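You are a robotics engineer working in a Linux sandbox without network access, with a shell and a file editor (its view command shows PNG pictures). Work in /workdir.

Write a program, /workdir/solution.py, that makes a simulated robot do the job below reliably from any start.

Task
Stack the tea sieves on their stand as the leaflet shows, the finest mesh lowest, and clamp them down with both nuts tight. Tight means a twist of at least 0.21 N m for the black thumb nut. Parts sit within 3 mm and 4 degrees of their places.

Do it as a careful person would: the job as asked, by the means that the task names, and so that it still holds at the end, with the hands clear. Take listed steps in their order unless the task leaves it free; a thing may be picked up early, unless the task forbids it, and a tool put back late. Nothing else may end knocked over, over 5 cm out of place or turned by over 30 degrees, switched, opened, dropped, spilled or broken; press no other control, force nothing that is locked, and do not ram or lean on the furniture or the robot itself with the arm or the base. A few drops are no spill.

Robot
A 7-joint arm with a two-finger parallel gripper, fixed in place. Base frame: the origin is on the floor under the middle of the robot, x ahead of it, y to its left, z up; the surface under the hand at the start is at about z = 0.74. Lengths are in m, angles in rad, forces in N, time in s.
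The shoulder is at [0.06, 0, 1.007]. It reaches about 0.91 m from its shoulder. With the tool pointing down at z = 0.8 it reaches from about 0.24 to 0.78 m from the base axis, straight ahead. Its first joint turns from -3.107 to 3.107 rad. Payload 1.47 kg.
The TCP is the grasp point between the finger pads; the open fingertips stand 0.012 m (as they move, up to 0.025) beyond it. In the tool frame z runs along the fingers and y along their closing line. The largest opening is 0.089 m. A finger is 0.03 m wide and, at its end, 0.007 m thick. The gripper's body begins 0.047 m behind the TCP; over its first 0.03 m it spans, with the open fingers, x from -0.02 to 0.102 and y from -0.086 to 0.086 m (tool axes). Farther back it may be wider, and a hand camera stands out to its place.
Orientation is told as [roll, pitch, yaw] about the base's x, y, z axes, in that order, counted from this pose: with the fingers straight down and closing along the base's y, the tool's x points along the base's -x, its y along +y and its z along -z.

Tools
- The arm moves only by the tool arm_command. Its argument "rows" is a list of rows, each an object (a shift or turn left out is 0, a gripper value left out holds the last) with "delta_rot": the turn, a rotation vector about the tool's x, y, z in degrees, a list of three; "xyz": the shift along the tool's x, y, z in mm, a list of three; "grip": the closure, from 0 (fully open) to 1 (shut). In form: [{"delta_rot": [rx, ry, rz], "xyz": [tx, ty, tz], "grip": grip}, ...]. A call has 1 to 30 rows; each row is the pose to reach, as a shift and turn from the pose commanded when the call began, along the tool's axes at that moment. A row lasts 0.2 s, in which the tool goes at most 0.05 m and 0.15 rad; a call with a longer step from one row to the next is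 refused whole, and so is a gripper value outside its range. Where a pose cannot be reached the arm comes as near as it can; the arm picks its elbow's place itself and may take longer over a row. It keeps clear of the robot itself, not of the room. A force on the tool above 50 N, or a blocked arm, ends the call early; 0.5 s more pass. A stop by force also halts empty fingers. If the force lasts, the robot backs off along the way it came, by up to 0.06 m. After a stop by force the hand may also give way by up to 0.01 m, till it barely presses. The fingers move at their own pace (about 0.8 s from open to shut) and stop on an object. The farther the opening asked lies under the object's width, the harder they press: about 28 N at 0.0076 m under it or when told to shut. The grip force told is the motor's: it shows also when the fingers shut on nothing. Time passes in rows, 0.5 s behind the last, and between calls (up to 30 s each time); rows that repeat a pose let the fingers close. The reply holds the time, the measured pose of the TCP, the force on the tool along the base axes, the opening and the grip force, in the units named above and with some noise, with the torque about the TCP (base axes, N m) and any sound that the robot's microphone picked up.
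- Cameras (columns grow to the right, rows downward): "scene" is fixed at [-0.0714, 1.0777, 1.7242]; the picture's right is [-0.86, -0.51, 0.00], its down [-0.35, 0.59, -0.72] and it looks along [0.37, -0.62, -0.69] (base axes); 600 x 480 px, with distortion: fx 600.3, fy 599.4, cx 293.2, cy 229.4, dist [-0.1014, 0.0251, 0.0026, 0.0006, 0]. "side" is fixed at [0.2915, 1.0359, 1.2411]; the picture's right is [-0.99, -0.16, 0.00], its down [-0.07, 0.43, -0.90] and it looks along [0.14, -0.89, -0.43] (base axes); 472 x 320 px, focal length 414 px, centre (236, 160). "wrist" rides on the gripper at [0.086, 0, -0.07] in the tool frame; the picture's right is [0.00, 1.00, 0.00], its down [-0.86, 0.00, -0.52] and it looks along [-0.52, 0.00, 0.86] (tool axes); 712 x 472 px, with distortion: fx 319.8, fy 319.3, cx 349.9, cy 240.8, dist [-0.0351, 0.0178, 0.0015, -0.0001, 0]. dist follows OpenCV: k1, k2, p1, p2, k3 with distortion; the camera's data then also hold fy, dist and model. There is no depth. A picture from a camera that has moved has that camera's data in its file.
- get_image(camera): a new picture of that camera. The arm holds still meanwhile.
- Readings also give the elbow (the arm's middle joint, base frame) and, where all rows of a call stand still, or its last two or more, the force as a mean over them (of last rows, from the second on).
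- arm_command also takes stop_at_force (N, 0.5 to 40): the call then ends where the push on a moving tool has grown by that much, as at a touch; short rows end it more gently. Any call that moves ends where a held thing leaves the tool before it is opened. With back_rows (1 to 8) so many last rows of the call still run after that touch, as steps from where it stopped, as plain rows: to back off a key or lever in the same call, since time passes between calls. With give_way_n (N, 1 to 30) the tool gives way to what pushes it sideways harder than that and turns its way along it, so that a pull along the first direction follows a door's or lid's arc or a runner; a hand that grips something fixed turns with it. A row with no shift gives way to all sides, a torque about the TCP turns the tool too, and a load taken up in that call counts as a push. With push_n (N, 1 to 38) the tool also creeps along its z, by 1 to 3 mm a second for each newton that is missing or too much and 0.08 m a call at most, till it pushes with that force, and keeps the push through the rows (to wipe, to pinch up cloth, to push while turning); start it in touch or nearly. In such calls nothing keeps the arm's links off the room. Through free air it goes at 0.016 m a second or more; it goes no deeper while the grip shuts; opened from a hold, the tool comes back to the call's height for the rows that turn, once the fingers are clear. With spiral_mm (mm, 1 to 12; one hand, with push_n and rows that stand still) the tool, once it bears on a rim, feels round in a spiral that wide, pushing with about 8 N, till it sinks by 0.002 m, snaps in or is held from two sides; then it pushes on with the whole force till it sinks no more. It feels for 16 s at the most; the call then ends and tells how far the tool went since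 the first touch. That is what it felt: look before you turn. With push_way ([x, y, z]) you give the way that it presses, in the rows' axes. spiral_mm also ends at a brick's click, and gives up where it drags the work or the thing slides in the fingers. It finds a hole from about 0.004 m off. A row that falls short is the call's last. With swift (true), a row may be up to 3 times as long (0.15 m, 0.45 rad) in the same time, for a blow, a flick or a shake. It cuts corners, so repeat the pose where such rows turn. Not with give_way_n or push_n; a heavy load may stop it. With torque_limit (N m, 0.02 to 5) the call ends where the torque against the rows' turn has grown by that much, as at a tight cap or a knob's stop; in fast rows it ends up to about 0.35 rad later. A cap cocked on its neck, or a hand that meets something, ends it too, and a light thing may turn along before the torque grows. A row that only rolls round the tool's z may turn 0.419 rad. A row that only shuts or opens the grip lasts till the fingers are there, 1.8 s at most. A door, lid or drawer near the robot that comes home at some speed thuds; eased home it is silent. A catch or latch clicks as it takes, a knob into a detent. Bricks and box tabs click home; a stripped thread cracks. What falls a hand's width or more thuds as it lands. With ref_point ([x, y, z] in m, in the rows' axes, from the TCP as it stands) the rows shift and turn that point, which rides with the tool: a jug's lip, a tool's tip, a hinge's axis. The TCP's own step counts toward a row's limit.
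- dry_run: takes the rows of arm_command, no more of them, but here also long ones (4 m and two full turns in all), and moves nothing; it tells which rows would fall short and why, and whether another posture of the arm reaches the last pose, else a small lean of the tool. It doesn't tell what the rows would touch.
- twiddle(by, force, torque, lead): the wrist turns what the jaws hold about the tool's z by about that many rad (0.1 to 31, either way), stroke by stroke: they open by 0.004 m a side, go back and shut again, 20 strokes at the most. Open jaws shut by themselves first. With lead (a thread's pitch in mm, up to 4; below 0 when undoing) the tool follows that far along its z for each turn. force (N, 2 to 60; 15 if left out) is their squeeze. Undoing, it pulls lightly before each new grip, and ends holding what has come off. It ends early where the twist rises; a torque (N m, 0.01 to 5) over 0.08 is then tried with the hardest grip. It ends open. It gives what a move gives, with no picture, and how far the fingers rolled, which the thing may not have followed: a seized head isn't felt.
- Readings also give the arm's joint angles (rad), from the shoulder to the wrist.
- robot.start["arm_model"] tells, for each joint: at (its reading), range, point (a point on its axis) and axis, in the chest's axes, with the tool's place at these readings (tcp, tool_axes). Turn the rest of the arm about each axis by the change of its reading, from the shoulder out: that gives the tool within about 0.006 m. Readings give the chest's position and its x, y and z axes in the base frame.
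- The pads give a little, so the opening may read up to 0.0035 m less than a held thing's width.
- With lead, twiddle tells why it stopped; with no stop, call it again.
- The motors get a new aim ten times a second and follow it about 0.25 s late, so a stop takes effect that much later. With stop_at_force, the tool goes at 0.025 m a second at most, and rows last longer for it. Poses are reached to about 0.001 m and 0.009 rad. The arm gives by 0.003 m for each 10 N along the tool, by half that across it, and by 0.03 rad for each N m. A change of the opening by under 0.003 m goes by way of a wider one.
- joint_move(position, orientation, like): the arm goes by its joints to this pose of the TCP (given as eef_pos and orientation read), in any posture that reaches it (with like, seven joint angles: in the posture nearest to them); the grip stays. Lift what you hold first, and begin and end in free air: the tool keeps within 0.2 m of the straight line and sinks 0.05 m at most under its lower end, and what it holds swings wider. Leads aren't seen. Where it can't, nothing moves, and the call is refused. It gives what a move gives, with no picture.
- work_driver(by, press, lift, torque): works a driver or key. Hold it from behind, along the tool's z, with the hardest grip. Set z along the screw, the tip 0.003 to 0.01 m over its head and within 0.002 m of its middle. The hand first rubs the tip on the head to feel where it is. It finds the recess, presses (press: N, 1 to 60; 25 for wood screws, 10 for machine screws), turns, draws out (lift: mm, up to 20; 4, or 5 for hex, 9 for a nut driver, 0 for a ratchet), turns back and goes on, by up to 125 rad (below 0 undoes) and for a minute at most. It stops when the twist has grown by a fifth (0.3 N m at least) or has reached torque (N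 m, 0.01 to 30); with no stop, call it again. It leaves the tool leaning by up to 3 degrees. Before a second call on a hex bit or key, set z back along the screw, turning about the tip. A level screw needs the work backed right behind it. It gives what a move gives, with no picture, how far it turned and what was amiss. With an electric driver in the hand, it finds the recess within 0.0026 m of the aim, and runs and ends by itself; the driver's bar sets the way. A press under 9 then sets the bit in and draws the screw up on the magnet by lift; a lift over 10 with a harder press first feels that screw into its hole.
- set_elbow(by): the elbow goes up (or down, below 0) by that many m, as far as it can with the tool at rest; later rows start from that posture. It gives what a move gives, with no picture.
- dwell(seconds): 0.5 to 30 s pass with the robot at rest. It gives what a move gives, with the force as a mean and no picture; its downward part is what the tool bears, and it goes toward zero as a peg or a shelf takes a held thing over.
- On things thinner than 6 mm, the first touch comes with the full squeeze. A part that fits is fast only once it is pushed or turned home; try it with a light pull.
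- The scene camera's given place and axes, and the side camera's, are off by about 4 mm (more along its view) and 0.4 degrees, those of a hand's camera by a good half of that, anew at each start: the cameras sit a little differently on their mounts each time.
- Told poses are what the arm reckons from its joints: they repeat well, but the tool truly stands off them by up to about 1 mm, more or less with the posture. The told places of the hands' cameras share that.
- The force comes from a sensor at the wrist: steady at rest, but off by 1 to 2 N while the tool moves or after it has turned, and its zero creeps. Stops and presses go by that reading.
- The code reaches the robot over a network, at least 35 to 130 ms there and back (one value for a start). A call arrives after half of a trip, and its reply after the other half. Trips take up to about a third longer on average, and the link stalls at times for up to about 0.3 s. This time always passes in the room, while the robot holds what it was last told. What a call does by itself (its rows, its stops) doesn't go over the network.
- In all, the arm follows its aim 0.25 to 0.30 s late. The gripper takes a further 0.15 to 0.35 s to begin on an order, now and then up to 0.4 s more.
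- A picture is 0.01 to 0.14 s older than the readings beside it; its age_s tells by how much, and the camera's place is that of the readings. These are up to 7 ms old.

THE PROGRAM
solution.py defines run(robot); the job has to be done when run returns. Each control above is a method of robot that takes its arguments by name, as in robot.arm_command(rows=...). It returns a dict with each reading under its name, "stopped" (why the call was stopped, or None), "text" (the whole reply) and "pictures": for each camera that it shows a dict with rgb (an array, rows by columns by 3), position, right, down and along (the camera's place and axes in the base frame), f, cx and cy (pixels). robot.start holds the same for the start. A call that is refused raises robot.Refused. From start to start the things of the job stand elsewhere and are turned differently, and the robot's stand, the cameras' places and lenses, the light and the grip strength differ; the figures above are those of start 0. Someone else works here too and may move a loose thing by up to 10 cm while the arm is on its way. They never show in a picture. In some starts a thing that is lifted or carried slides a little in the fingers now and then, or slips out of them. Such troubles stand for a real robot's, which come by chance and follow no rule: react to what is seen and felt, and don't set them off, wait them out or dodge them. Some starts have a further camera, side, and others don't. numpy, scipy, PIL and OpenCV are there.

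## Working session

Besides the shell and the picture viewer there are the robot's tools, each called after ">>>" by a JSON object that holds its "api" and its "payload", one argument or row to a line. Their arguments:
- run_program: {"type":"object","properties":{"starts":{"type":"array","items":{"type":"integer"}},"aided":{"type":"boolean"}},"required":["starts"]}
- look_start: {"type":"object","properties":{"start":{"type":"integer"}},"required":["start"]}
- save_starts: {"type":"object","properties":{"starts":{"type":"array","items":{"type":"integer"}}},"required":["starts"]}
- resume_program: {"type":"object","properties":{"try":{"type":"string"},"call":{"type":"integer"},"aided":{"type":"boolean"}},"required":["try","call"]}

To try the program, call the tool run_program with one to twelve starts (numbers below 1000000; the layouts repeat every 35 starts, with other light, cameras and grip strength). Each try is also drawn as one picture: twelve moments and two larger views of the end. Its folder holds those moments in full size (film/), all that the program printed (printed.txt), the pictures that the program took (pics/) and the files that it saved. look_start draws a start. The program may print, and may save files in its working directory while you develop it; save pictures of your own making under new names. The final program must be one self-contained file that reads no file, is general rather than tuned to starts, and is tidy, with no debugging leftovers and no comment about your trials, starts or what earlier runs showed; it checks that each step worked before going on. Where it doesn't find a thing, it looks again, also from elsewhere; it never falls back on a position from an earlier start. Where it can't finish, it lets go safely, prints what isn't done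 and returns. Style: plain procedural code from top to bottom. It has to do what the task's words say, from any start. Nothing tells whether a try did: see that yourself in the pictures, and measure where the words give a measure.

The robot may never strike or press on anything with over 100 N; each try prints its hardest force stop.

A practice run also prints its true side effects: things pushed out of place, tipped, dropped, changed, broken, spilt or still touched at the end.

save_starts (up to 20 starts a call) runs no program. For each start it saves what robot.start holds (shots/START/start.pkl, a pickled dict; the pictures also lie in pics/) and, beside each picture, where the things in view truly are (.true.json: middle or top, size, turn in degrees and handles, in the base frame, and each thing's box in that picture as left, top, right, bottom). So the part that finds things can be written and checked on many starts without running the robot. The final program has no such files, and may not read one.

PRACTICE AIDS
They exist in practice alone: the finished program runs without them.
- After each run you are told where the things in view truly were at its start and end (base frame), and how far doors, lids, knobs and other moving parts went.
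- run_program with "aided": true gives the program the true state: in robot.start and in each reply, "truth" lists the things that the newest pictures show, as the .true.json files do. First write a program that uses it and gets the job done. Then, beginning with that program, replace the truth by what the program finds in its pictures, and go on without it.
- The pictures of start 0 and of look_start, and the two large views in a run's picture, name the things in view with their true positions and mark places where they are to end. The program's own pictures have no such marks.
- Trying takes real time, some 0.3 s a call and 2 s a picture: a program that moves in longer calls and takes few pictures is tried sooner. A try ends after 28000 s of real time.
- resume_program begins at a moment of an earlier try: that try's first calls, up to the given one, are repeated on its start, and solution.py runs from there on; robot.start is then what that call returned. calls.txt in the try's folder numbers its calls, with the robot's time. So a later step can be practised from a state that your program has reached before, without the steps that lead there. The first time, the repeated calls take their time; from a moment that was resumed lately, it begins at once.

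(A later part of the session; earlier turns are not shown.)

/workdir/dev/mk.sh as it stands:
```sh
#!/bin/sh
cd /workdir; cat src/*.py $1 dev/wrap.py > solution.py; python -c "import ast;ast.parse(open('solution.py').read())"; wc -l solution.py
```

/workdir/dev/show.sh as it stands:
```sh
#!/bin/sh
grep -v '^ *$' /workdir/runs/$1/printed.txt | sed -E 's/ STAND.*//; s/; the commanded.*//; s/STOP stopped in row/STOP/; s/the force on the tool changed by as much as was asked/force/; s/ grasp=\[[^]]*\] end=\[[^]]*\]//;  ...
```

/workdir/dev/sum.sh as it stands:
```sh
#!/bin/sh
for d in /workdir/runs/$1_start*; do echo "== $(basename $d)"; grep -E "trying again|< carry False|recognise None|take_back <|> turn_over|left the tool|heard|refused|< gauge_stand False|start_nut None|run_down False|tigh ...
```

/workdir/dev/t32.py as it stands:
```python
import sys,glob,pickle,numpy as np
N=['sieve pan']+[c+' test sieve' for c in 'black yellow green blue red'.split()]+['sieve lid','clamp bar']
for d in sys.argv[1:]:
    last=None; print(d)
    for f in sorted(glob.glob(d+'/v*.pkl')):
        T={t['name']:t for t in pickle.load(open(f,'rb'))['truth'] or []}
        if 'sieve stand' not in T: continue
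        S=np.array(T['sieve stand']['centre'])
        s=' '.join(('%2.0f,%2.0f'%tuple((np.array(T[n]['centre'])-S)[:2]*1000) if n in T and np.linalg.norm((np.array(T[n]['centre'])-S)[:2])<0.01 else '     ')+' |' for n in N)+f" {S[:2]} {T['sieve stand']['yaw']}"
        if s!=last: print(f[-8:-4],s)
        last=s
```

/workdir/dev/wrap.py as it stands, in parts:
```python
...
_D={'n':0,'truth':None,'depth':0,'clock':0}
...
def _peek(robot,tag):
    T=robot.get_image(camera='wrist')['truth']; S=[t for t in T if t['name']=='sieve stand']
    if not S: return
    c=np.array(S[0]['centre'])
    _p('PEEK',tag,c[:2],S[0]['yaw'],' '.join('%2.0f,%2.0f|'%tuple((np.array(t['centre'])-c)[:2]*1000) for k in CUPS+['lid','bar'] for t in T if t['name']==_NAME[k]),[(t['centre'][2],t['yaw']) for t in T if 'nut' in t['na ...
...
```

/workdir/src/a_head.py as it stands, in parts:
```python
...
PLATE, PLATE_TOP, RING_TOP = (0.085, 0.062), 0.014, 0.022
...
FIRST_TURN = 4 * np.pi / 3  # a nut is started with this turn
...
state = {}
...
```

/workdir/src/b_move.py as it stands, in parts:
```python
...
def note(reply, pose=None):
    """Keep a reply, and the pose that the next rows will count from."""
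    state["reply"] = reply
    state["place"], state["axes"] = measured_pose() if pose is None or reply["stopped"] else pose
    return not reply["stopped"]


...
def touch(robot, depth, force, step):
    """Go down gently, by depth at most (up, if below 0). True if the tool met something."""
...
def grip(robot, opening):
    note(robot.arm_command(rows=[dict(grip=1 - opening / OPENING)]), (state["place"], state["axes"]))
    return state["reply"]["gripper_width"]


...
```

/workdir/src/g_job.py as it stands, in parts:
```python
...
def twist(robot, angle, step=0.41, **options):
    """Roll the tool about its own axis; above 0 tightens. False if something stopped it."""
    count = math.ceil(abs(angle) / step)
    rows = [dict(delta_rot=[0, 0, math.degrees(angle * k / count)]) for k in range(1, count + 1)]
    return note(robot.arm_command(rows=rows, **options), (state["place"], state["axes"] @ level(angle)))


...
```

>>> {"api": "run_program", "payload": {
  "starts": [27,28,29,30,31,32,33,34],
  "aided": true
}}

```text
start 27: the program ran to its end; ended at 594 s after 324 calls; force stops 0; side effects: none; picture: runs/032_start27/film.png
truly, at the start (base frame, m): sieve stand middle [0.38, 0.388, 0.836], turned -53.0 degrees; sieve pan middle [0.708, 0.165, 0.754], turned -149.0 degrees; black test sieve middle [0.156, 0.416, 0.754], turned 44.0 degrees; yellow test sieve middle [0.416, 0.15, 0.754], turned 137.0 degrees; green test sieve middle [0.201, 0.644, 0.754], turned -55.0 degrees; blue test sieve middle [0.599, 0.28, 0.754], turned -119.0 degrees; red test sieve middle [0.298, 0.554, 0.754], turned -128.0 degrees; sieve lid middle [0.051, 0.544, 0.752], turned 40.0 degrees; clamp bar middle [0.266, 0.286, 0.754], turned -63.0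 degrees; black thumb nut middle [0.173, 0.273, 0.75], turned -158.0 degrees; black thumb nut middle [0.602, 0.07, 0.75], turned -38.0 degrees; travel set leaflet middle [0.775, 0.486, 0.873], turned 135.0 degrees
truly, at the end (base frame, m): sieve stand middle [0.38, 0.388, 0.836], turned -53.0 degrees; sieve pan middle [0.38, 0.387, 0.77], turned -106.0 degrees; black test sieve middle [0.38, 0.388, 0.792], turned 13.0 degrees; yellow test sieve middle [0.38, 0.387, 0.814], turned -179.0 degrees; green test sieve middle [0.381, 0.388, 0.836], turned -85.0 degrees; blue test sieve middle [0.38, 0.388, 0.858], turned -90.0 degrees; red test sieve middle [0.38, 0.389, 0.88], turned -129.0 degrees; sieve lid middle [0.38, 0.388, 0.9], turned 10.0 degrees; clamp bar middle [0.38, 0.389, 0.911], turned -52.0 degrees; black thumb nut middle [0.34, 0.441, 0.935], turned -21.0 degrees; black thumb nut middle [0.42, 0.336, 0.935], turned 99.0 degrees

start 28: the program ran to its end; ended at 854 s after 445 calls; force stops 0; side effects: none; picture: runs/032_start28/film.png
truly, at the start (base frame, m): sieve stand middle [0.565, -0.08, 0.836], turned -90.0 degrees; sieve pan middle [0.717, -0.42, 0.754], turned -106.0 degrees; black test sieve middle [0.48, 0.107, 0.754], turned -52.0 degrees; yellow test sieve middle [0.427, -0.502, 0.754], turned -160.0 degrees; green test sieve middle [0.585, 0.337, 0.754], turned 9.0 degrees; blue test sieve middle [0.688, -0.268, 0.754], turned 80.0 degrees; red test sieve middle [0.631, 0.135, 0.754], turned 84.0 degrees; sieve lid middle [0.403, 0.308, 0.752], turned -166.0 degrees; clamp bar middle [0.447, -0.103, 0.754], turned -81.0 degrees; black thumb nut middle [0.508, -0.307, 0.75], turned 161.0 degrees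; black thumb nut middle [0.582, -0.261, 0.75], turned -71.0 degrees
truly, at the end (base frame, m): sieve stand middle [0.565, -0.08, 0.836], turned -90.0 degrees; sieve pan middle [0.564, -0.081, 0.77], turned -77.0 degrees; black test sieve middle [0.565, -0.082, 0.792], turned -99.0 degrees; yellow test sieve middle [0.565, -0.082, 0.814], turned -83.0 degrees; green test sieve middle [0.565, -0.081, 0.836], turned -53.0 degrees; blue test sieve middle [0.565, -0.081, 0.858], turned 36.0 degrees; red test sieve middle [0.565, -0.08, 0.88], turned 54.0 degrees; sieve lid middle [0.565, -0.08, 0.9], turned 134.0 degrees; clamp bar middle [0.565, -0.08, 0.911], turned -90.0 degrees; black thumb nut middle [0.565, -0.146, 0.935], turned 32.0 degrees; black thumb nut middle [0.565, -0.014, 0.935], turned -22.0 degrees

start 29: the program ran to its end; ended at 1264 s after 646 calls; force stops 0; side effects: none; picture: runs/032_start29/film.png
truly, at the start (base frame, m): sieve stand middle [0.439, 0.405, 0.836], turned -48.0 degrees; sieve pan middle [0.754, 0.23, 0.754], turned 33.0 degrees; black test sieve middle [0.194, 0.453, 0.754], turned -136.0 degrees; yellow test sieve middle [0.491, 0.169, 0.754], turned 47.0 degrees; green test sieve middle [0.145, 0.691, 0.754], turned 47.0 degrees; blue test sieve middle [0.616, 0.293, 0.754], turned 49.0 degrees; red test sieve middle [0.337, 0.565, 0.754], turned 109.0 degrees; sieve lid middle [0.082, 0.549, 0.752], turned -131.0 degrees; clamp bar middle [0.345, 0.288, 0.754], turned -23.0 degrees; black thumb nut middle [0.569, -0.002, 0.75], turned 152.0 degrees; black thumb nut middle [0.645, 0.149, 0.75], turned -99.0 degrees
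truly, at the end (base frame, m): sieve stand middle [0.439, 0.406, 0.836], turned -47.0 degrees; sieve pan middle [0.44, 0.405, 0.77], turned 64.0 degrees; black test sieve middle [0.44, 0.404, 0.792], turned 178.0 degrees; yellow test sieve middle [0.44, 0.404, 0.814], turned -128.0 degrees; green test sieve middle [0.441, 0.404, 0.836], turned -1.0 degrees; blue test sieve middle [0.441, 0.404, 0.858], turned 62.0 degrees; red test sieve middle [0.441, 0.404, 0.88], turned 106.0 degrees; sieve lid middle [0.44, 0.405, 0.9], turned -180.0 degrees; clamp bar middle [0.439, 0.405, 0.911], turned -48.0 degrees; black thumb nut middle [0.395, 0.454, 0.935], turned -51.0 degrees; black thumb nut middle [0.484, 0.357, 0.935], turned -87.0 degrees; sieve leaflet middle [0.448, 0.739, 0.873], turned -46.0 degrees

start 30: the program ran to its end; ended at 633 s after 339 calls; force stops 0; side effects: none; picture: runs/032_start30/film.png
truly, at the start (base frame, m): sieve stand middle [0.45, -0.309, 0.836], turned -34.0 degrees; sieve pan middle [0.094, -0.536, 0.754], turned 145.0 degrees; black test sieve middle [0.476, -0.062, 0.754], turned -102.0 degrees; yellow test sieve middle [0.416, -0.519, 0.754], turned -131.0 degrees; green test sieve middle [0.741, -0.052, 0.754], turned 132.0 degrees; blue test sieve middle [0.241, -0.604, 0.754], turned 4.0 degrees; red test sieve middle [0.616, -0.208, 0.754], turned 115.0 degrees; sieve lid middle [0.633, 0.054, 0.752], turned -100.0 degrees; clamp bar middle [0.3, -0.258, 0.754], turned -129.0 degrees; black thumb nut middle [0.285, -0.379, 0.75], turned 26.0 degrees; black thumb nut middle [0.156, -0.347, 0.75], turned 18.0 degrees
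truly, at the end (base frame, m): sieve stand middle [0.45, -0.309, 0.836], turned -34.0 degrees; sieve pan middle [0.45, -0.307, 0.77], turned 129.0 degrees; black test sieve middle [0.45, -0.308, 0.792], turned -88.0 degrees; yellow test sieve middle [0.451, -0.307, 0.814], turned -116.0 degrees; green test sieve middle [0.451, -0.308, 0.836], turned 118.0 degrees; blue test sieve middle [0.451, -0.307, 0.858], turned 48.0 degrees; red test sieve middle [0.452, -0.307, 0.88], turned 129.0 degrees; sieve lid middle [0.451, -0.308, 0.9], turned -130.0 degrees; clamp bar middle [0.45, -0.308, 0.911], turned 146.0 degrees; black thumb nut middle [0.505, -0.345, 0.935], turned 168.0 degrees; black thumb nut middle [0.396, -0.272, 0.935], turned 110.0 degrees; sieve leaflet middle [0.813, -0.307, 0.873], turned -131.0 degrees; travel set leaflet middle [0.556, -0.704, 0.873], turned 45.0 degrees

start 31: the program ran to its end; ended at 657 s after 358 calls; force stops 0; side effects: none; picture: runs/032_start31/film.png
truly, at the start (base frame, m): sieve stand middle [0.45, 0.307, 0.836], turned -45.0 degrees; sieve pan middle [0.759, 0.132, 0.754], turned -177.0 degrees; black test sieve middle [0.245, 0.266, 0.754], turned -113.0 degrees; yellow test sieve middle [0.514, -0.027, 0.754], turned 33.0 degrees; green test sieve middle [0.174, 0.549, 0.754], turned 156.0 degrees; blue test sieve middle [0.674, 0.293, 0.754], turned 123.0 degrees; red test sieve middle [0.308, 0.462, 0.754], turned 141.0 degrees; sieve lid middle [0.102, 0.419, 0.752], turned 136.0 degrees; clamp bar middle [0.396, 0.129, 0.754], turned 92.0 degrees; black thumb nut middle [0.537, 0.097, 0.75], turned 141.0 degrees; black thumb nut middle [0.668, 0.011, 0.75], turned -152.0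 degrees; sieve leaflet middle [0.416, 0.63, 0.873], turned -38.0 degrees
truly, at the end (base frame, m): sieve stand middle [0.45, 0.307, 0.836], turned -45.0 degrees; sieve pan middle [0.451, 0.308, 0.77], turned -132.0 degrees; black test sieve middle [0.45, 0.308, 0.792], turned -146.0 degrees; yellow test sieve middle [0.45, 0.308, 0.814], turned 92.0 degrees; green test sieve middle [0.45, 0.308, 0.836], turned 92.0 degrees; blue test sieve middle [0.45, 0.308, 0.858], turned 136.0 degrees; red test sieve middle [0.45, 0.309, 0.88], turned 110.0 degrees; sieve lid middle [0.45, 0.309, 0.9], turned 91.0 degrees; clamp bar middle [0.449, 0.307, 0.911], turned 135.0 degrees; black thumb nut middle [0.497, 0.26, 0.935], turned -98.0 degrees; black thumb nut middle [0.404, 0.354, 0.935], turned -9.0 degrees; sieve leaflet middle [0.416, 0.63, 0.873], turned -38.0 degrees

start 32: the program ran to its end; ended at 624 s after 334 calls; force stops 0; side effects: none; picture: runs/032_start32/film.png
truly, at the start (base frame, m): sieve stand middle [0.364, 0.416, 0.836], turned -19.0 degrees; sieve pan middle [0.341, 0.173, 0.754], turned 160.0 degrees; black test sieve middle [0.113, 0.432, 0.754], turned -47.0 degrees; yellow test sieve middle [0.61, 0.129, 0.754], turned -48.0 degrees; green test sieve middle [0.088, 0.668, 0.754], turned 49.0 degrees; blue test sieve middle [0.541, 0.284, 0.754], turned -89.0 degrees; red test sieve middle [0.243, 0.545, 0.754], turned 137.0 degrees; sieve lid middle [0.011, 0.538, 0.752], turned -89.0 degrees; clamp bar middle [0.224, 0.304, 0.754], turned -52.0 degrees; black thumb nut middle [0.55, 0.017, 0.75], turned -89.0 degrees; black thumb nut middle [0.442, 0.025, 0.75], turned 67.0 degrees
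truly, at the end (base frame, m): sieve stand middle [0.364, 0.416, 0.836], turned -19.0 degrees; sieve pan middle [0.364, 0.416, 0.77], turned -170.0 degrees; black test sieve middle [0.364, 0.416, 0.792], turned -80.0 degrees; yellow test sieve middle [0.363, 0.416, 0.814], turned 9.0 degrees; green test sieve middle [0.364, 0.415, 0.836], turned 16.0 degrees; blue test sieve middle [0.364, 0.415, 0.858], turned -61.0 degrees; red test sieve middle [0.364, 0.415, 0.88], turned -88.0 degrees; sieve lid middle [0.365, 0.415, 0.9], turned -134.0 degrees; clamp bar middle [0.364, 0.416, 0.911], turned -19.0 degrees; black thumb nut middle [0.302, 0.437, 0.935], turned 65.0 degrees; black thumb nut middle [0.427, 0.394, 0.935], turned -96.0 degrees; travel set leaflet middle [0.74, 0.521, 0.873], turned 135.0 degrees

start 33: the program ran to its end; ended at 610 s after 315 calls; force stops 0; side effects: none; picture: runs/032_start33/film.png
truly, at the start (base frame, m): sieve stand middle [0.314, 0.414, 0.836], turned -45.0 degrees; sieve pan middle [0.6, 0.319, 0.754], turned 149.0 degrees; black test sieve middle [0.123, 0.411, 0.754], turned 41.0 degrees; yellow test sieve middle [0.548, 0.013, 0.754], turned 71.0 degrees; green test sieve middle [0.089, 0.701, 0.754], turned -76.0 degrees; blue test sieve middle [0.424, 0.236, 0.754], turned -59.0 degrees; red test sieve middle [0.277, 0.597, 0.754], turned 131.0 degrees; sieve lid middle [-0.026, 0.572, 0.752], turned -156.0 degrees; clamp bar middle [0.214, 0.282, 0.754], turned 86.0 degrees; black thumb nut middle [0.479, 0.381, 0.75], turned 98.0 degrees; black thumb nut middle [0.54, 0.188, 0.75], turned 137.0 degrees
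truly, at the end (base frame, m): sieve stand middle [0.315, 0.414, 0.836], turned -45.0 degrees; sieve pan middle [0.314, 0.413, 0.77], turned 179.0 degrees; black test sieve middle [0.315, 0.413, 0.792], turned 9.0 degrees; yellow test sieve middle [0.315, 0.412, 0.814], turned 146.0 degrees; green test sieve middle [0.314, 0.413, 0.836], turned -106.0 degrees; blue test sieve middle [0.314, 0.414, 0.858], turned -14.0 degrees; red test sieve middle [0.314, 0.415, 0.88], turned 147.0 degrees; sieve lid middle [0.314, 0.414, 0.9], turned 174.0 degrees; clamp bar middle [0.315, 0.414, 0.911], turned 134.0 degrees; black thumb nut middle [0.361, 0.367, 0.935], turned 97.0 degrees; black thumb nut middle [0.268, 0.46, 0.935], turned -101.0 degrees

start 34: the program ran to its end; ended at 615 s after 319 calls; force stops 0; side effects: none; picture: runs/032_start34/film.png
truly, at the start (base frame, m): sieve stand middle [0.35, 0.385, 0.836], turned -44.0 degrees; sieve pan middle [0.6, 0.14, 0.754], turned 59.0 degrees; black test sieve middle [0.455, 0.243, 0.754], turned -125.0 degrees; yellow test sieve middle [0.404, 0.108, 0.754], turned 46.0 degrees; green test sieve middle [0.125, 0.617, 0.754], turned -118.0 degrees; blue test sieve middle [0.57, 0.415, 0.754], turned -61.0 degrees; red test sieve middle [0.271, 0.539, 0.754], turned -140.0 degrees; sieve lid middle [0.072, 0.455, 0.752], turned 33.0 degrees; clamp bar middle [0.177, 0.34, 0.754], turned 79.0 degrees; black thumb nut middle [0.269, 0.217, 0.75], turned -7.0 degrees; black thumb nut middle [0.556, 0.278, 0.75], turned -87.0 degrees
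truly, at the end (base frame, m): sieve stand middle [0.35, 0.385, 0.836], turned -44.0 degrees; sieve pan middle [0.349, 0.386, 0.77], turned 119.0 degrees; black test sieve middle [0.349, 0.386, 0.792], turned -95.0 degrees; yellow test sieve middle [0.348, 0.386, 0.814], turned 107.0 degrees; green test sieve middle [0.348, 0.386, 0.836], turned -163.0 degrees; blue test sieve middle [0.348, 0.386, 0.858], turned -46.0 degrees; red test sieve middle [0.348, 0.385, 0.88], turned -140.0 degrees; sieve lid middle [0.347, 0.386, 0.9], turned 3.0 degrees; clamp bar middle [0.349, 0.385, 0.911], turned 136.0 degrees; black thumb nut middle [0.302, 0.431, 0.935], turned 114.0 degrees; black thumb nut middle [0.397, 0.339, 0.935], turned 110.0 degrees
```

```bash
cd /workdir; dev/sum.sh 032; for s in 27 28 29 30 31 32 33 34; do echo == $s; python dev/t32.py runs/032_start$s | awk 'NF>8' | grep -E '\| +[-0-9]+, ?[-0-9]+ \| \[' | head -1; grep PEEK runs/032_start$s/printed.txt | sed -E 's/^ +PEEK //' | awk '{k=$0; sub(/^[a-z_]+ /,"",k); sub(/\[\(.*/,"",k); if(k!=p || $1=="tighten") print; p=k}'; done
```

```text
== 032_start27
== 032_start28
< recognise None TRUE [[0.48, 0.107, 0.754] yaw=-52.0 tilt=0]
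< is_seated False TRUE [[0.565, -0.082, 0.814] yaw=-81.0 tilt=0]
The yellow isn't in its place yet; trying again.
< is_seated False TRUE [[0.565, -0.082, 0.836] yaw=-52.0 tilt=0]
The green isn't in its place yet; trying again.
< search <red [0.6299 0.1344 0.768 ] yaw=0.0 tilt=0.0 sh=0.82> TRUE [[0.631, 0.135, 0.754] yaw=84.0 tilt=0]
> turn_over  <plan bar pinch=[-0.07  0.    0.  ] grasp=[ 0.4368 -0.0351  0.777   1.3273] end=[0.4727 0.2823 0.819  1.5708] seat=False cost=1.80>
< carry False  cpu=0.1
The bar isn't in its place yet; trying again.
< search <bar [0.5108 0.225  0.768 ] yaw=124.3 tilt=0.0 sh=1.00> TRUE [[0.512, 0.226, 0.754] yaw=-56.0 tilt=0]
#324 t=556.3 arm_c 30  pos=[ 0.4694 -0.2542  0.8114] w=0.0000 g=23 STOP stopped in row 15: the held thing left the tool
< carry False  cpu=0.0
The nut isn't on its rod yet; trying again.
< search <nut upside down [ 0.3998 -0.4119  0.761 ] yaw=10.2 tilt=0.0 sh=0.96> TRUE [[0.565, -0.146, 0.936] yaw=-95.0 tilt=0] [[0.4, -0.413, 0.75] yaw=29.0 tilt=180]
> turn_over  <plan nut upside down pinch=[0.004 0.    0.   ] grasp=[ 0.3968 -0.4158  0.767   1.7281] end=[0.4727 0.2823 0.809  1.5708] seat=False cost=1.74>
< carry False  cpu=0.1
The nut isn't on its rod yet; trying again.
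< search <nut [0.4648 0.2924 0.761 ] yaw=2.2 tilt=0.0 sh=1.00> TRUE [[0.565, -0.146, 0.936] yaw=-95.0 tilt=0] [[0.466, 0.294, 0.75] yaw=-57.0 tilt=0]
== 032_start29
#68 t=105.8 arm_c 17  pos=[0.3426 0.2325 0.816 ] w=0.0000 g=23 STOP stopped in row 13: the held thing left the tool
< carry False  cpu=0.0
The yellow isn't in its place yet; trying again.
< search <yellow [0.4172 0.2006 0.7618] yaw=-2.8 tilt=22.3 sh=0.79> TRUE [[0.417, 0.204, 0.764] yaw=40.0 tilt=13]
< carry False  cpu=0.2
The yellow isn't in its place yet; trying again.
< search <yellow [0.4006 0.1957 0.768 ] yaw=0.0 tilt=0.0 sh=0.88> TRUE [[0.401, 0.197, 0.754] yaw=-173.0 tilt=0]
< carry False  cpu=0.0
The nut isn't on its rod yet; trying again.
< search <nut upside down [0.2417 0.2739 0.761 ] yaw=13.4 tilt=0.0 sh=1.00> TRUE [[0.241, 0.274, 0.75] yaw=74.0 tilt=180] [[0.484, 0.357, 0.937] yaw=22.0 tilt=0]
> turn_over  <plan nut upside down pinch=[0.004 0.    0.   ] grasp=[ 0.2386  0.2777  0.767  -1.3743] end=[ 0.6088  0.1113  0.809  -1.5708] seat=False cost=0.68>
< carry False  cpu=0.1
The nut isn't on its rod yet; trying again.
< search <nut [0.6011 0.1164 0.761 ] yaw=5.5 tilt=0.0 sh=0.80> TRUE [[0.602, 0.114, 0.753] yaw=-22.0 tilt=67] [[0.484, 0.357, 0.937] yaw=22.0 tilt=0]
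< start_nut None  cpu=0.1
The nut isn't on its rod yet; trying again.
< search <nut [0.2694 0.3332 0.761 ] yaw=1.8 tilt=0.0 sh=0.80> TRUE [[0.27, 0.332, 0.753] yaw=-13.0 tilt=67] [[0.484, 0.357, 0.937] yaw=22.0 tilt=0]
< start_nut None  cpu=0.2
The nut isn't on its rod yet; trying again.
< search <nut [0.2677 0.3363 0.761 ] yaw=-0.1 tilt=0.0 sh=0.83> TRUE [[0.268, 0.335, 0.753] yaw=-15.0 tilt=67] [[0.484, 0.357, 0.937] yaw=22.0 tilt=0]
< start_nut None  cpu=0.2
The nut isn't on its rod yet; trying again.
< search <nut on its side [0.2618 0.344  0.767 ] yaw=110.8 tilt=0.0 sh=1.00> TRUE [[0.263, 0.34, 0.753] yaw=21.0 tilt=90] [[0.484, 0.357, 0.937] yaw=22.0 tilt=0]
< carry False  cpu=0.0
The nut isn't on its rod yet; trying again.
< search <nut on its side [0.5727 0.0977 0.767 ] yaw=101.6 tilt=0.0 sh=0.99> TRUE [[0.574, 0.093, 0.753] yaw=-169.0 tilt=90] [[0.484, 0.357, 0.937] yaw=22.0 tilt=0]
> turn_over  <plan nut on its side pinch=[0.006 0.    0.   ] grasp=[ 0.5719  0.1037  0.769  -1.5675] end=[ 0.6088  0.1113  0.811  -1.5708] seat=False cost=0.30>
< carry False  cpu=0.1
The nut isn't on its rod yet; trying again.
< search <nut [0.6083 0.118  0.761 ] yaw=11.3 tilt=0.0 sh=1.00> TRUE [[0.609, 0.118, 0.75] yaw=-168.0 tilt=0] [[0.484, 0.357, 0.937] yaw=22.0 tilt=0]
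#521 t=928.4 arm_c 9  pos=[0.3954 0.454  0.9792] w=0.0000 g=21 STOP stopped in row 9: the held thing left the tool
< carry False  cpu=0.1
The nut isn't on its rod yet; trying again.
< search <nut upside down [0.3106 0.486  0.761 ] yaw=-20.3 tilt=0.0 sh=1.00> TRUE [[0.311, 0.486, 0.75] yaw=-82.0 tilt=180] [[0.484, 0.357, 0.937] yaw=22.0 tilt=0]
> turn_over  <plan nut upside down pinch=[0.004 0.    0.   ] grasp=[ 0.3074  0.4885  0.767  -1.6435] end=[ 0.6088  0.1113  0.809  -1.5708] seat=False cost=1.06>
< carry False  cpu=0.1
The nut isn't on its rod yet; trying again.
< search <nut on its side [0.6152 0.1272 0.767 ] yaw=85.9 tilt=0.0 sh=1.00> TRUE [[0.615, 0.122, 0.753] yaw=176.0 tilt=90] [[0.484, 0.357, 0.937] yaw=22.0 tilt=0]
> turn_over  <plan nut on its side pinch=[0.006 0.    0.   ] grasp=[ 0.6157  0.1328  0.769  -1.2702] end=[ 0.6088  0.1113  0.811  -1.5708] seat=False cost=0.31>
< carry False  cpu=0.1
The nut isn't on its rod yet; trying again.
< search <nut [0.6087 0.1154 0.761 ] yaw=11.9 tilt=0.0 sh=1.00> TRUE [[0.609, 0.115, 0.75] yaw=-167.0 tilt=0] [[0.484, 0.357, 0.937] yaw=22.0 tilt=0]
== 032_start30
< is_seated False TRUE [[0.452, -0.308, 0.836] yaw=117.0 tilt=0]
The green isn't in its place yet; trying again.
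== 032_start31
< is_seated False TRUE [[0.452, 0.306, 0.836] yaw=94.0 tilt=0]
The green isn't in its place yet; trying again.
< is_seated False TRUE [[0.452, 0.307, 0.858] yaw=138.0 tilt=0]
The blue isn't in its place yet; trying again.
< search <red [0.3074 0.4621 0.768 ] yaw=0.0 tilt=0.0 sh=0.78> TRUE [[0.308, 0.462, 0.754] yaw=141.0 tilt=0]
== 032_start32
< search <yellow [0.6119 0.1302 0.768 ] yaw=0.0 tilt=0.0 sh=0.89> TRUE [[0.61, 0.129, 0.754] yaw=-48.0 tilt=0]
== 032_start33
== 032_start34
== 27
v176  0,-1 |  0,-1 |  1,-1 |  1, 0 |  0, 0 |  0, 0 |  0, 0 |  0, 0 | [0.38  0.388] -53.0
start_nut [0.38  0.388] -53.0  0,-1|  0, 0|  0,-1|  1, 0|  0, 0|  0, 1|  0, 0|  0, 1| [(0.75, -158.0), (0.941, 135.0)]
reach_nut [0.38  0.388] -53.0  0,-1|  0, 0|  0,-1|  1, 0|  0, 0|  0, 0|  0, 0|  0, 1| [(0.936, 162.0), (0.935, 155.0)]
reach_nut [0.38  0.388] -53.0  0,-1|  0, 0|  0,-1|  1, 0|  0, 0|  0, 1|  0, 0|  0, 1| [(0.935, 21.0), (0.935, 155.0)]
PEEK tighten [0.38  0.388] -53.0  0,-1|  0, 0|  0,-1|  1, 0|  0, 0|  0, 1|  0, 0|  0, 1| [(0.935, -21.0), (0.935, 99.0)]
== 28
v252 -1,-1 |  0,-2 |  0,-2 |  0,-1 |  0,-1 |  0, 0 |  0, 0 |  0, 0 | [ 0.565 -0.08 ] -90.0
start_nut [ 0.565 -0.08 ] -90.0 -1,-1|  0,-2|  0,-2|  0,-1|  0,-1|  0, 0|  0, 0|  0, 0| [(0.941, -45.0), (0.75, -71.0)]
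run_down [ 0.565 -0.08 ] -90.0  0,-1|  0,-2|  0,-2|  0,-2|  0,-1|  0, 0|  0, 0|  0, 0| [(0.936, -95.0), (0.75, -71.0)]
start_nut [ 0.565 -0.08 ] -90.0 -1,-1|  0,-2|  0,-2|  0,-1|  0,-1|  0, 0|  0, 0|  0, 0| [(0.936, -95.0), (0.941, 30.0)]
run_down [ 0.565 -0.08 ] -90.0 -1,-1|  0,-2|  0,-2|  0,-2|  0,-1|  0, 0|  0, 0|  0, 0| [(0.936, -95.0), (0.936, -20.0)]
reach_nut [ 0.565 -0.08 ] -90.0 -1,-1|  0,-2|  0,-2|  0,-1|  0,-1|  0, 0|  0, 1|  0, 0| [(0.936, -95.0), (0.935, 32.0)]
reach_nut [ 0.565 -0.08 ] -90.0 -1,-1|  0,-2|  0,-2|  0,-1|  0,-1|  0, 0|  0, 0|  0, 0| [(0.935, 42.0), (0.935, 32.0)]
PEEK tighten [ 0.565 -0.08 ] -90.0 -1,-1|  0,-2|  0,-2|  0,-1|  0,-1|  0, 0|  0, 0|  0, 0| [(0.935, 32.0), (0.935, -22.0)]
== 29
v229  0, 0 |  1, 0 |  1, 0 |  1, 1 |  1, 1 |  0, 1 |  0, 1 |  1, 1 | [0.439 0.405] -48.0
start_nut [0.439 0.405] -47.0  0, 0|  0,-1|  0,-1|  1,-2|  2,-2|  2,-1|  1,-1|  1, 0| [(0.75, 152.0), (0.942, 71.0)]
run_down [0.439 0.406] -47.0  1,-1|  1,-2|  1,-2|  2,-2|  2,-3|  2,-2|  1,-2|  1,-1| [(0.75, 152.0), (0.937, 22.0)]
start_nut [0.439 0.406] -47.0  1,-1|  1,-2|  1,-2|  2,-2|  2,-2|  2,-2|  1,-1|  1,-1| [(0.941, 25.0), (0.937, 22.0)]
reach_nut [0.439 0.406] -47.0  1,-1|  1,-2|  1,-2|  2,-2|  2,-2|  2,-1|  1,-1|  0, 0| [(0.935, -8.0), (0.937, 22.0)]
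reach_nut [0.439 0.406] -47.0  1,-1|  1,-2|  1,-2|  2,-2|  2,-2|  2,-2|  1,-1|  0,-1| [(0.935, -8.0), (0.935, -65.0)]
PEEK tighten [0.439 0.406] -47.0  1,-1|  1,-2|  1,-2|  2,-2|  2,-2|  2,-2|  1,-1|  0,-1| [(0.935, -51.0), (0.935, -87.0)]
== 30
v179  1, 0 |  1, 0 |  1, 0 |  1, 0 |  1, 1 |  1, 1 |  1, 1 |  0, 1 | [ 0.45  -0.309] -34.0
start_nut [ 0.45  -0.309] -34.0  1, 0|  1, 0|  1, 0|  1,-1|  1, 0|  1, 1|  1, 0|  1, 1| [(0.941, 114.0), (0.75, 18.0)]
start_nut [ 0.45  -0.309] -34.0  0, 1|  0, 1|  1, 2|  1, 1|  2, 2|  2, 2|  1, 1|  0, 1| [(0.936, 64.0), (0.941, 172.0)]
reach_nut [ 0.45  -0.309] -34.0  0, 2|  0, 1|  1, 2|  1, 1|  2, 2|  2, 2|  1, 1|  0, 1| [(0.936, 64.0), (0.936, 123.0)]
reach_nut [ 0.45  -0.309] -34.0  0, 2|  0, 1|  1, 2|  1, 1|  1, 2|  2, 2|  1, 2|  0, 1| [(0.936, 64.0), (0.935, 171.0)]
reach_nut [ 0.45  -0.309] -34.0  0, 1|  0, 1|  1, 2|  1, 1|  1, 2|  2, 2|  1, 1|  0, 1| [(0.935, -153.0), (0.935, 171.0)]
reach_nut [ 0.45  -0.309] -34.0  0, 2|  0, 1|  1, 2|  1, 1|  1, 2|  2, 2|  1, 1|  0, 1| [(0.935, 168.0), (0.935, 110.0)]
PEEK tighten [ 0.45  -0.309] -34.0  0, 2|  0, 1|  1, 2|  1, 1|  1, 2|  2, 2|  1, 1|  0, 1| [(0.935, 168.0), (0.935, 110.0)]
== 31
v209  1, 0 |  2,-1 |  2, 0 |  2, 0 |  1, 0 |  0, 0 |  0, 1 |  1, 1 | [0.45  0.307] -45.0
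start_nut [0.45  0.307] -45.0  1, 0|  0, 1|  0, 1|  0, 1|  0, 1|  0, 1|  0, 2| -1, 0| [(0.941, -118.0), (0.75, -152.0)]
start_nut [0.45  0.307] -45.0  1, 1|  0, 1|  0, 1|  0, 1|  0, 1|  0, 2|  0, 2| -1, 0| [(0.936, -168.0), (0.941, 18.0)]
PEEK tighten [0.45  0.307] -45.0  1, 1|  0, 1|  0, 1|  0, 1|  0, 1|  0, 2|  0, 2| -1, 0| [(0.935, -98.0), (0.935, -9.0)]
== 32
v185  1, 0 |  1,-1 |  1,-1 |  1,-1 |  1, 0 |  0, 0 |  1, 0 |  1, 0 | [0.364 0.416] -19.0
start_nut [0.364 0.416] -19.0  0, 0| -1, 0| -1,-1|  0,-1|  1,-1|  1,-1|  1,-1|  0, 0| [(0.75, -89.0), (0.941, -162.0)]
run_down [0.364 0.416] -19.0  0, 0|  0, 0| -1,-1|  0,-1|  1,-1|  1,-1|  1,-1|  0, 0| [(0.75, -89.0), (0.936, 149.0)]
start_nut [0.364 0.416] -19.0  0, 0|  0, 0| -1, 0|  0,-1|  1,-1|  1,-1|  1,-1|  0, 0| [(0.941, 93.0), (0.936, 149.0)]
run_down [0.364 0.416] -19.0  0, 0|  0, 0| -1,-1|  0,-1|  1,-1|  1,-1|  1,-1|  0, 0| [(0.936, 43.0), (0.936, 149.0)]
reach_nut [0.364 0.416] -19.0  0, 0| -1, 0| -1, 0|  0,-1|  0,-1|  0,-1|  0, 0|  0, 0| [(0.935, 98.0), (0.936, 149.0)]
reach_nut [0.364 0.416] -19.0  0, 0| -1, 0| -1,-1|  0,-1|  0,-1|  0,-1|  1,-1|  0, 0| [(0.935, 98.0), (0.935, -58.0)]
reach_nut [0.364 0.416] -19.0  0, 0| -1, 0| -1, 0|  0,-1|  0,-1|  0,-1|  1,-1|  0, 0| [(0.935, 85.0), (0.935, -58.0)]
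reach_nut [0.364 0.416] -19.0  0, 0| -1, 0| -1,-1|  0,-1|  0,-1|  0,-1|  1,-1|  0, 0| [(0.935, 85.0), (0.935, -96.0)]
reach_nut [0.364 0.416] -19.0  0, 0| -1, 0| -1, 0|  0,-1|  0,-1|  0,-1|  1,-1|  0, 0| [(0.935, 65.0), (0.935, -96.0)]
PEEK tighten [0.364 0.416] -19.0  0, 0|  0, 0| -1, 0|  0,-1|  0,-1|  0,-1|  1,-1|  0, 0| [(0.935, 65.0), (0.935, -96.0)]
== 33
v166  0,-1 |  1,-1 |  1,-1 |  0,-1 |  0, 0 |  0, 0 |  0, 0 |  0, 0 | [0.314 0.414] -45.0
start_nut [0.314 0.414] -45.0  0,-1|  1,-1|  1,-2|  0,-1|  0, 0|  0, 0|  0, 0|  1,-1| [(0.941, 23.0), (0.75, 137.0)]
reach_nut [0.314 0.414] -45.0  0,-1|  1,-1|  1,-1|  0,-1|  0, 0|  0, 1| -1, 1|  0, 0| [(0.936, -28.0), (0.935, -80.0)]
reach_nut [0.314 0.414] -45.0  0,-1|  1,-1|  1,-2|  0,-1|  0, 0|  0, 0|  0, 0|  1, 0| [(0.935, 100.0), (0.935, -80.0)]
reach_nut [0.314 0.414] -45.0  0,-1|  1,-1|  0,-2|  0,-1|  0, 0|  0, 1|  0, 0|  1, 0| [(0.935, 100.0), (0.935, -89.0)]
reach_nut [0.315 0.414] -45.0 -1,-1|  0,-1|  0,-2| -1,-1| -1, 0| -1, 1| -1, 0|  0, 0| [(0.935, 97.0), (0.935, -101.0)]
PEEK tighten [0.315 0.414] -45.0 -1,-1|  0,-1|  0,-2| -1,-1| -1, 0| -1, 1| -1, 0|  0, 0| [(0.935, 97.0), (0.935, -101.0)]
== 34
v168  0, 0 |  0, 0 | -1, 0 | -1, 0 | -1, 0 | -1, 0 | -1, 0 | -1, 0 | [0.35  0.385] -44.0
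start_nut [0.35  0.385] -44.0  0, 1| -1, 1| -2, 1| -2, 1| -1, 1| -1, 0| -2, 1|  0, 0| [(0.75, -7.0), (0.941, 77.0)]
start_nut [0.35  0.385] -44.0 -1, 1| -1, 1| -2, 1| -2, 1| -2, 1| -2, 0| -2, 1|  0,-1| [(0.941, 152.0), (0.936, 26.0)]
run_down [0.35  0.385] -44.0 -1, 1| -1, 1| -2, 1| -2, 1| -2, 1| -1, 0| -2, 1|  0,-1| [(0.936, 102.0), (0.936, 26.0)]
reach_nut [0.35  0.385] -44.0 -1, 1| -1, 1| -2, 1| -2, 1| -2, 2| -2, 1| -3, 1| -1, 0| [(0.935, 155.0), (0.936, 26.0)]
reach_nut [0.35  0.385] -44.0 -1, 1| -1, 1| -2, 1| -2, 1| -2, 1| -2, 0| -2, 1| -1, 0| [(0.935, 155.0), (0.935, 143.0)]
reach_nut [0.35  0.385] -44.0 -1, 1| -1, 1| -2, 1| -2, 1| -2, 1| -2, 0| -2, 1| -1,-1| [(0.935, 146.0), (0.935, 110.0)]
reach_nut [0.35  0.385] -44.0 -1, 1| -1, 1| -2, 1| -2, 1| -2, 1| -2, 0| -2, 1| -1, 0| [(0.935, 114.0), (0.935, 110.0)]
PEEK tighten [0.35  0.385] -44.0 -1, 1| -1, 1| -2, 1| -2, 1| -2, 1| -2, 0| -3, 1| -1, 0| [(0.935, 114.0), (0.935, 110.0)]
```

```bash
cd /workdir && for s in 29 31 34 27; do echo == $s; dev/show.sh 032_start$s | awk '/> screw_on/{p=1} /> run_down/{if(p) exit} p' | tail -16; done
```

```text
== 29
#248 t=397.9 arm_c 1  pos=[0.6448 0.1491 0.7698] w=0.0267 g=28 F=[ 0.2  0.  -0.2] Mz=-0.010 j7=-1.155  
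< pick_up <plan nut pinch=[0 0 0] seat=True cost=0.31>
> carry  <plan nut pinch=[0 0 0] seat=True cost=0.31>
#249 t=402.9 arm_c 22  pos=[0.3563 0.2392 0.812 ] w=0.0267 g=28 F=[ 0.6  0.  -0.5] Mz=-0.020 j7=-1.618  
#250 image
< in_hand <nut [0.     0.     0.0085] yaw=0.0 tilt=0.0 sh=-1.00> world=[0.3568 0.2398 0.8035] TRUE [[0.569, -0.002, 0.75] yaw=152.0 tilt=0] [[0.356, 0.239, 0.793] yaw=-48.0 tilt=0]
#251 t=405.4 arm_c 9  pos=[0.4844 0.3586 0.9778] w=0.0267 g=28 F=[ 0.3  0.2 -0.5] Mz=-0.020 j7=-1.525  
< carry True
> start_nut  <plan nut pinch=[0 0 0] seat=True cost=0.31>
#252 t=406.3 arm_c 1  pos=[0.4844 0.3585 0.974 ] w=0.0267 g=28 F=[ 0.3  0.2 -0.5] Mz=-0.020 j7=-1.525  
#253 t=409.6 arm_c 14 {'stop_at_force': 4} pos=[0.4844 0.3588 0.9629] w=0.0267 g=28 F=[-0.2 -0.3  0.6] Mz=0.010 j7=-1.522 STOP 14: force
#254 t=412.6 arm_c 11 {'push_n': 5} pos=[0.4854 0.3588 0.9627] w=0.0267 g=28 F=[ 0.6 -0.5  4.4] Mz=0.030 j7=2.566  
#255 t=414.2 arm_c 7 {'stop_at_force': 5} pos=[0.484  0.3573 0.9617] w=0.0267 g=28 F=[-0.7 -2.4  0.6] Mz=-0.010 j7=2.566 STOP 5: force
< start_nut [0.4849 0.3588 0.9628]
#256 image
PEEK start_nut [0.439 0.405] -47.0  0, 0|  0,-1|  0,-1|  1,-2|  2,-2|  2,-1|  1,-1|  1, 0| [(0.75, 152.0), (0.942, 71.0)]
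== 31
#228 t=349.3 arm_c 1  pos=[0.5384 0.0959 0.7693] w=0.0269 g=22 F=[-0.2  0.   0.3] Mz=0.000 j7=-2.262  
< pick_up <plan nut pinch=[0 0 0] seat=True cost=0.18>
> carry  <plan nut pinch=[0 0 0] seat=True cost=0.18>
#229 t=353.3 arm_c 16  pos=[0.3738 0.1374 0.8112] w=0.0269 g=22 F=[-0.4  0.  -0.4] Mz=0.000 j7=-1.735  
#230 image
< in_hand <nut [0.     0.     0.0085] yaw=0.0 tilt=0.0 sh=-1.00> world=[0.3742 0.1381 0.8028] TRUE [[0.373, 0.138, 0.792] yaw=122.0 tilt=0] [[0.668, 0.011, 0.75] yaw=-152.0 tilt=0]
#231 t=355.8 arm_c 9  pos=[0.4982 0.2613 0.9782] w=0.0269 g=22 F=[-0.4 -0.1 -0.3] Mz=-0.010 j7=-1.583  
< carry True
> start_nut  <plan nut pinch=[0 0 0] seat=True cost=0.18>
#232 t=356.6 arm_c 1  pos=[0.4977 0.261  0.9738] w=0.0269 g=22 F=[-0.6 -0.1 -0.2] Mz=0.000 j7=-1.583  
#233 t=359.4 arm_c 14 {'stop_at_force': 4} pos=[0.4975 0.2598 0.9612] w=0.0269 g=22 F=[ 0.2 -0.2  0. ] Mz=-0.010 j7=-1.585 STOP 11: force
#234 t=362.4 arm_c 11 {'push_n': 5} pos=[0.4975 0.2597 0.9603] w=0.0269 g=22 F=[-3.6 -3.2  4. ] Mz=0.020 j7=2.587  
#235 t=364.7 arm_c 7 {'stop_at_force': 5} pos=[0.4975 0.2597 0.9603] w=0.0269 g=22 F=[-0.6 -0.9 -1. ] Mz=-0.030 j7=2.583 STOP 7: force
< start_nut [0.4975 0.2597 0.9607]
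#236 image
PEEK start_nut [0.45  0.307] -45.0  1, 0|  0, 1|  0, 1|  0, 1|  0, 1|  0, 1|  0, 2| -1, 0| [(0.941, -118.0), (0.75, -152.0)]
== 34
#190 t=302.2 arm_c 1  pos=[0.5546 0.277  0.7697] w=0.0269 g=28 F=[ 0.3 -0.3  0. ] Mz=0.000 j7=-1.114  
< pick_up <plan nut pinch=[0 0 0] seat=True cost=0.38>
> carry  <plan nut pinch=[0 0 0] seat=True cost=0.38>
#191 t=308.1 arm_c 26  pos=[0.2757 0.2123 0.8115] w=0.0269 g=28 F=[ 0.4 -0.4  0. ] Mz=0.000 j7=-1.684  
#192 image
< in_hand <nut [0.     0.     0.0085] yaw=0.0 tilt=0.0 sh=-1.00> world=[0.2751 0.2122 0.8035] TRUE [[0.269, 0.217, 0.75] yaw=-7.0 tilt=0] [[0.275, 0.213, 0.792] yaw=-43.0 tilt=0]
#193 t=310.7 arm_c 9  pos=[0.396  0.3405 0.9788] w=0.0269 g=28 F=[ 0.1 -0.6  0.1] Mz=0.000 j7=-1.597  
< carry True
> start_nut  <plan nut pinch=[0 0 0] seat=True cost=0.38>
#194 t=311.5 arm_c 1  pos=[0.3964 0.3399 0.9736] w=0.0269 g=27 F=[ 0.4 -0.4  0.2] Mz=0.000 j7=-1.597  
#195 t=314.5 arm_c 14 {'stop_at_force': 4} pos=[0.396  0.34   0.9627] w=0.0269 g=28 F=[-0.3  0.   0.4] Mz=0.000 j7=-1.595 STOP 12: force
#196 t=317.6 arm_c 11 {'push_n': 5} pos=[0.3975 0.3401 0.9605] w=0.0269 g=28 F=[ 0.8 -0.3  4.9] Mz=0.040 j7=2.595  
#197 t=319.7 arm_c 7 {'stop_at_force': 5} pos=[0.3975 0.3401 0.9605] w=0.0269 g=28 F=[ 3.4  1.2 -0.2] Mz=0.010 j7=2.599 STOP 7: force
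< start_nut [0.3968 0.3401 0.9616]
#198 image
PEEK start_nut [0.35  0.385] -44.0  0, 1| -1, 1| -2, 1| -2, 1| -1, 1| -1, 0| -2, 1|  0, 0| [(0.75, -7.0), (0.941, 77.0)]
== 27
#195 t=295.8 arm_c 1  pos=[0.6018 0.0681 0.7695] w=0.0266 g=28 F=[ 0.1  0.2 -0.1] Mz=0.000 j7=-1.292  
< pick_up <plan nut pinch=[0 0 0] seat=True cost=0.36>
> carry  <plan nut pinch=[0 0 0] seat=True cost=0.36>
#196 t=301.8 arm_c 27  pos=[0.2812 0.2293 0.8115] w=0.0266 g=28 F=[0.6 1.7 1. ] Mz=0.010 j7=-1.648  
#197 image
< in_hand <nut [0.     0.     0.0085] yaw=0.0 tilt=0.0 sh=-1.00> world=[0.2808 0.2289 0.8028] TRUE [[0.173, 0.273, 0.75] yaw=-158.0 tilt=0] [[0.28, 0.23, 0.792] yaw=15.0 tilt=1]
#198 t=304.2 arm_c 9  pos=[0.4206 0.3349 0.9786] w=0.0266 g=28 F=[0.8 1.4 1.2] Mz=0.010 j7=-1.576  
< carry True
> start_nut  <plan nut pinch=[0 0 0] seat=True cost=0.36>
#199 t=305.1 arm_c 1  pos=[0.4206 0.3348 0.9739] w=0.0266 g=28 F=[0.7 1.5 1.2] Mz=0.000 j7=-1.574  
#200 t=308.1 arm_c 14 {'stop_at_force': 4} pos=[0.4216 0.3341 0.9612] w=0.0266 g=28 F=[ 2.3 -1.2 -0.1] Mz=0.000 j7=-1.573 STOP 12: force
#201 t=311.2 arm_c 11 {'push_n': 5} pos=[0.4211 0.3359 0.9603] w=0.0266 g=28 F=[-0.5 -2.   6.6] Mz=0.020 j7=2.601  
#202 t=313.5 arm_c 7 {'stop_at_force': 5} pos=[0.4211 0.3359 0.9603] w=0.0266 g=28 F=[ 3.   2.3 -0.6] Mz=-0.010 j7=2.604 STOP 7: force
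< start_nut [0.4214 0.335  0.9607]
#203 image
PEEK start_nut [0.38  0.388] -53.0  0,-1|  0, 0|  0,-1|  1, 0|  0, 0|  0, 1|  0, 0|  0, 1| [(0.75, -158.0), (0.941, 135.0)]
```

```bash
cd /workdir && cat > dev/exp9.py <<'EOF'

def run(robot):
    state.clear(); state.update(mount=np.zeros(3), parts=[], done=[], nuts={}, stack=RING_TOP)
    note(robot.start); _D['truth']=[1]
    _peek(robot,'begin')
    touch(robot, 0.016, 4, 0.0012); _peek(robot,'touch')
    twist(robot, FIRST_TURN, push_n=5); _peek(robot,'twist')
    last = np.array(state["reply"]["eef_pos"])
    state["place"] = np.array([*state["place"][:2], last[2]])
    touch(robot, -0.006, 5, 0.001); _peek(robot,'pull')
    grip(robot, 0.044); _peek(robot,'open')
EOF
dev/mk.sh dev/exp9.py; sed -n 250,256p runs/032_start29/calls.txt
```

```text
1443 solution.py
250 403.0 s get_image
251 405.4 s arm_command
252 406.3 s arm_command
253 409.6 s arm_command
254 412.6 s arm_command
255 414.2 s arm_command
256 414.3 s get_image
```

>>> {"api": "resume_program", "payload": {
  "try": "runs/032_start29",
  "call": 252,
  "aided": true
}}

```text
start 29: the program ran to its end; ended at 416 s after 9 calls; force stops 0; side effects: none; picture: runs/033_start29/film.png
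truly, at the start (base frame, m): sieve stand middle [0.439, 0.405, 0.836], turned -48.0 degrees; sieve pan middle [0.754, 0.23, 0.754], turned 33.0 degrees; black test sieve middle [0.194, 0.453, 0.754], turned -136.0 degrees; yellow test sieve middle [0.491, 0.169, 0.754], turned 47.0 degrees; green test sieve middle [0.145, 0.691, 0.754], turned 47.0 degrees; blue test sieve middle [0.616, 0.293, 0.754], turned 49.0 degrees; red test sieve middle [0.337, 0.565, 0.754], turned 109.0 degrees; sieve lid middle [0.082, 0.549, 0.752], turned -131.0 degrees; clamp bar middle [0.345, 0.288, 0.754], turned -23.0 degrees; black thumb nut middle [0.569, -0.002, 0.75], turned 152.0 degrees; black thumb nut middle [0.645, 0.149, 0.75], turned -99.0 degrees
truly, at the end (base frame, m): sieve stand middle [0.439, 0.405, 0.836], turned -47.0 degrees; sieve pan middle [0.439, 0.404, 0.77], turned 64.0 degrees; black test sieve middle [0.438, 0.404, 0.792], turned 179.0 degrees; yellow test sieve middle [0.439, 0.404, 0.814], turned -126.0 degrees; green test sieve middle [0.44, 0.405, 0.836], turned 2.0 degrees; blue test sieve middle [0.44, 0.406, 0.858], turned 65.0 degrees; red test sieve middle [0.439, 0.406, 0.88], turned 109.0 degrees; sieve lid middle [0.439, 0.405, 0.9], turned -176.0 degrees; clamp bar middle [0.438, 0.405, 0.911], turned -47.0 degrees; black thumb nut middle [0.569, -0.002, 0.75], turned 152.0 degrees; black thumb nut middle [0.484, 0.357, 0.942], turned 72.0 degrees; sieve leaflet middle [0.448, 0.739, 0.873], turned -46.0 degrees; travel set leaflet middle [0.846, 0.486, 0.873], turned 135.0 degrees
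```

```bash
cd /workdir; dev/show.sh 033_start29
```

```text
#1 image
PEEK begin [0.439 0.405] -48.0  0, 0|  1, 0|  1, 0|  1, 1|  1, 1|  0, 1|  0, 1|  0, 1| [(0.75, 152.0), (0.955, -48.0)]
#2 t=409.7 arm_c 14 {'stop_at_force': 4} pos=[0.4845 0.3589 0.9627] w=0.0267 g=28 F=[-0.1 -0.3  0.7] Mz=0.010 j7=-1.522 STOP 14: force
#3 image
PEEK touch [0.439 0.405] -48.0  0, 0|  1, 0|  1, 0|  1, 1|  1, 1|  0, 1|  0, 1|  0, 1| [(0.75, 152.0), (0.943, -48.0)]
#4 t=412.8 arm_c 11 {'push_n': 5} pos=[0.4854 0.3589 0.9626] w=0.0267 g=28 F=[0.7 0.1 3.7] Mz=0.030 j7=2.571  
#5 image
PEEK twist [0.439 0.405] -48.0  0, 0|  1, 0|  1, 0|  1, 1|  1, 1|  0, 1|  0, 1|  0, 1| [(0.75, 152.0), (0.943, 72.0)]
#6 t=414.4 arm_c 7 {'stop_at_force': 5} pos=[0.4842 0.3569 0.9613] w=0.0267 g=28 F=[ 0.3 -2.  -0.3] Mz=0.000 j7=2.566 STOP 5: force
#7 image
PEEK pull [0.439 0.405] -47.0  0,-1| -1,-1|  0,-1|  1, 0|  1, 1|  0, 1|  0, 0| -1, 0| [(0.75, 152.0), (0.942, 72.0)]
#8 t=415.7 arm_c 1  pos=[0.4844 0.3593 0.9613] w=0.0440 g=0 F=[-0.2 -0.1  0. ] Mz=-0.010 j7=2.567  
#9 image
PEEK open [0.439 0.405] -47.0  0,-1| -1,-1|  0,-1|  1, 0|  1, 1|  0, 1|  0, 0| -1, 0| [(0.75, 152.0), (0.942, 72.0)]
END clock 415.7
```

>>> {"api": "resume_program", "payload": {
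  "try": "runs/032_start31",
  "call": 232,
  "aided": true
}}

```text
start 31: the program ran to its end; ended at 367 s after 9 calls; force stops 0; side effects: none; picture: runs/034_start31/film.png
truly, at the start (base frame, m): sieve stand middle [0.45, 0.307, 0.836], turned -45.0 degrees; sieve pan middle [0.759, 0.132, 0.754], turned -177.0 degrees; black test sieve middle [0.245, 0.266, 0.754], turned -113.0 degrees; yellow test sieve middle [0.514, -0.027, 0.754], turned 33.0 degrees; green test sieve middle [0.174, 0.549, 0.754], turned 156.0 degrees; blue test sieve middle [0.674, 0.293, 0.754], turned 123.0 degrees; red test sieve middle [0.308, 0.462, 0.754], turned 141.0 degrees; sieve lid middle [0.102, 0.419, 0.752], turned 136.0 degrees; clamp bar middle [0.396, 0.129, 0.754], turned 92.0 degrees; black thumb nut middle [0.537, 0.097, 0.75], turned 141.0 degrees; black thumb nut middle [0.668, 0.011, 0.75], turned -152.0 degrees; sieve leaflet middle [0.416, 0.63, 0.873], turned -38.0 degrees
truly, at the end (base frame, m): sieve stand middle [0.45, 0.307, 0.836], turned -45.0 degrees; sieve pan middle [0.449, 0.307, 0.77], turned -132.0 degrees; black test sieve middle [0.45, 0.308, 0.792], turned -146.0 degrees; yellow test sieve middle [0.451, 0.308, 0.814], turned 93.0 degrees; green test sieve middle [0.451, 0.308, 0.836], turned 92.0 degrees; blue test sieve middle [0.451, 0.308, 0.858], turned 136.0 degrees; red test sieve middle [0.451, 0.309, 0.88], turned 110.0 degrees; sieve lid middle [0.451, 0.309, 0.9], turned 91.0 degrees; clamp bar middle [0.449, 0.307, 0.911], turned 135.0 degrees; black thumb nut middle [0.497, 0.26, 0.941], turned -118.0 degrees; black thumb nut middle [0.668, 0.011, 0.75], turned -152.0 degrees; sieve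 leaflet middle [0.416, 0.63, 0.873], turned -38.0 degrees; travel set leaflet middle [0.846, 0.415, 0.873], turned 135.0 degrees
```

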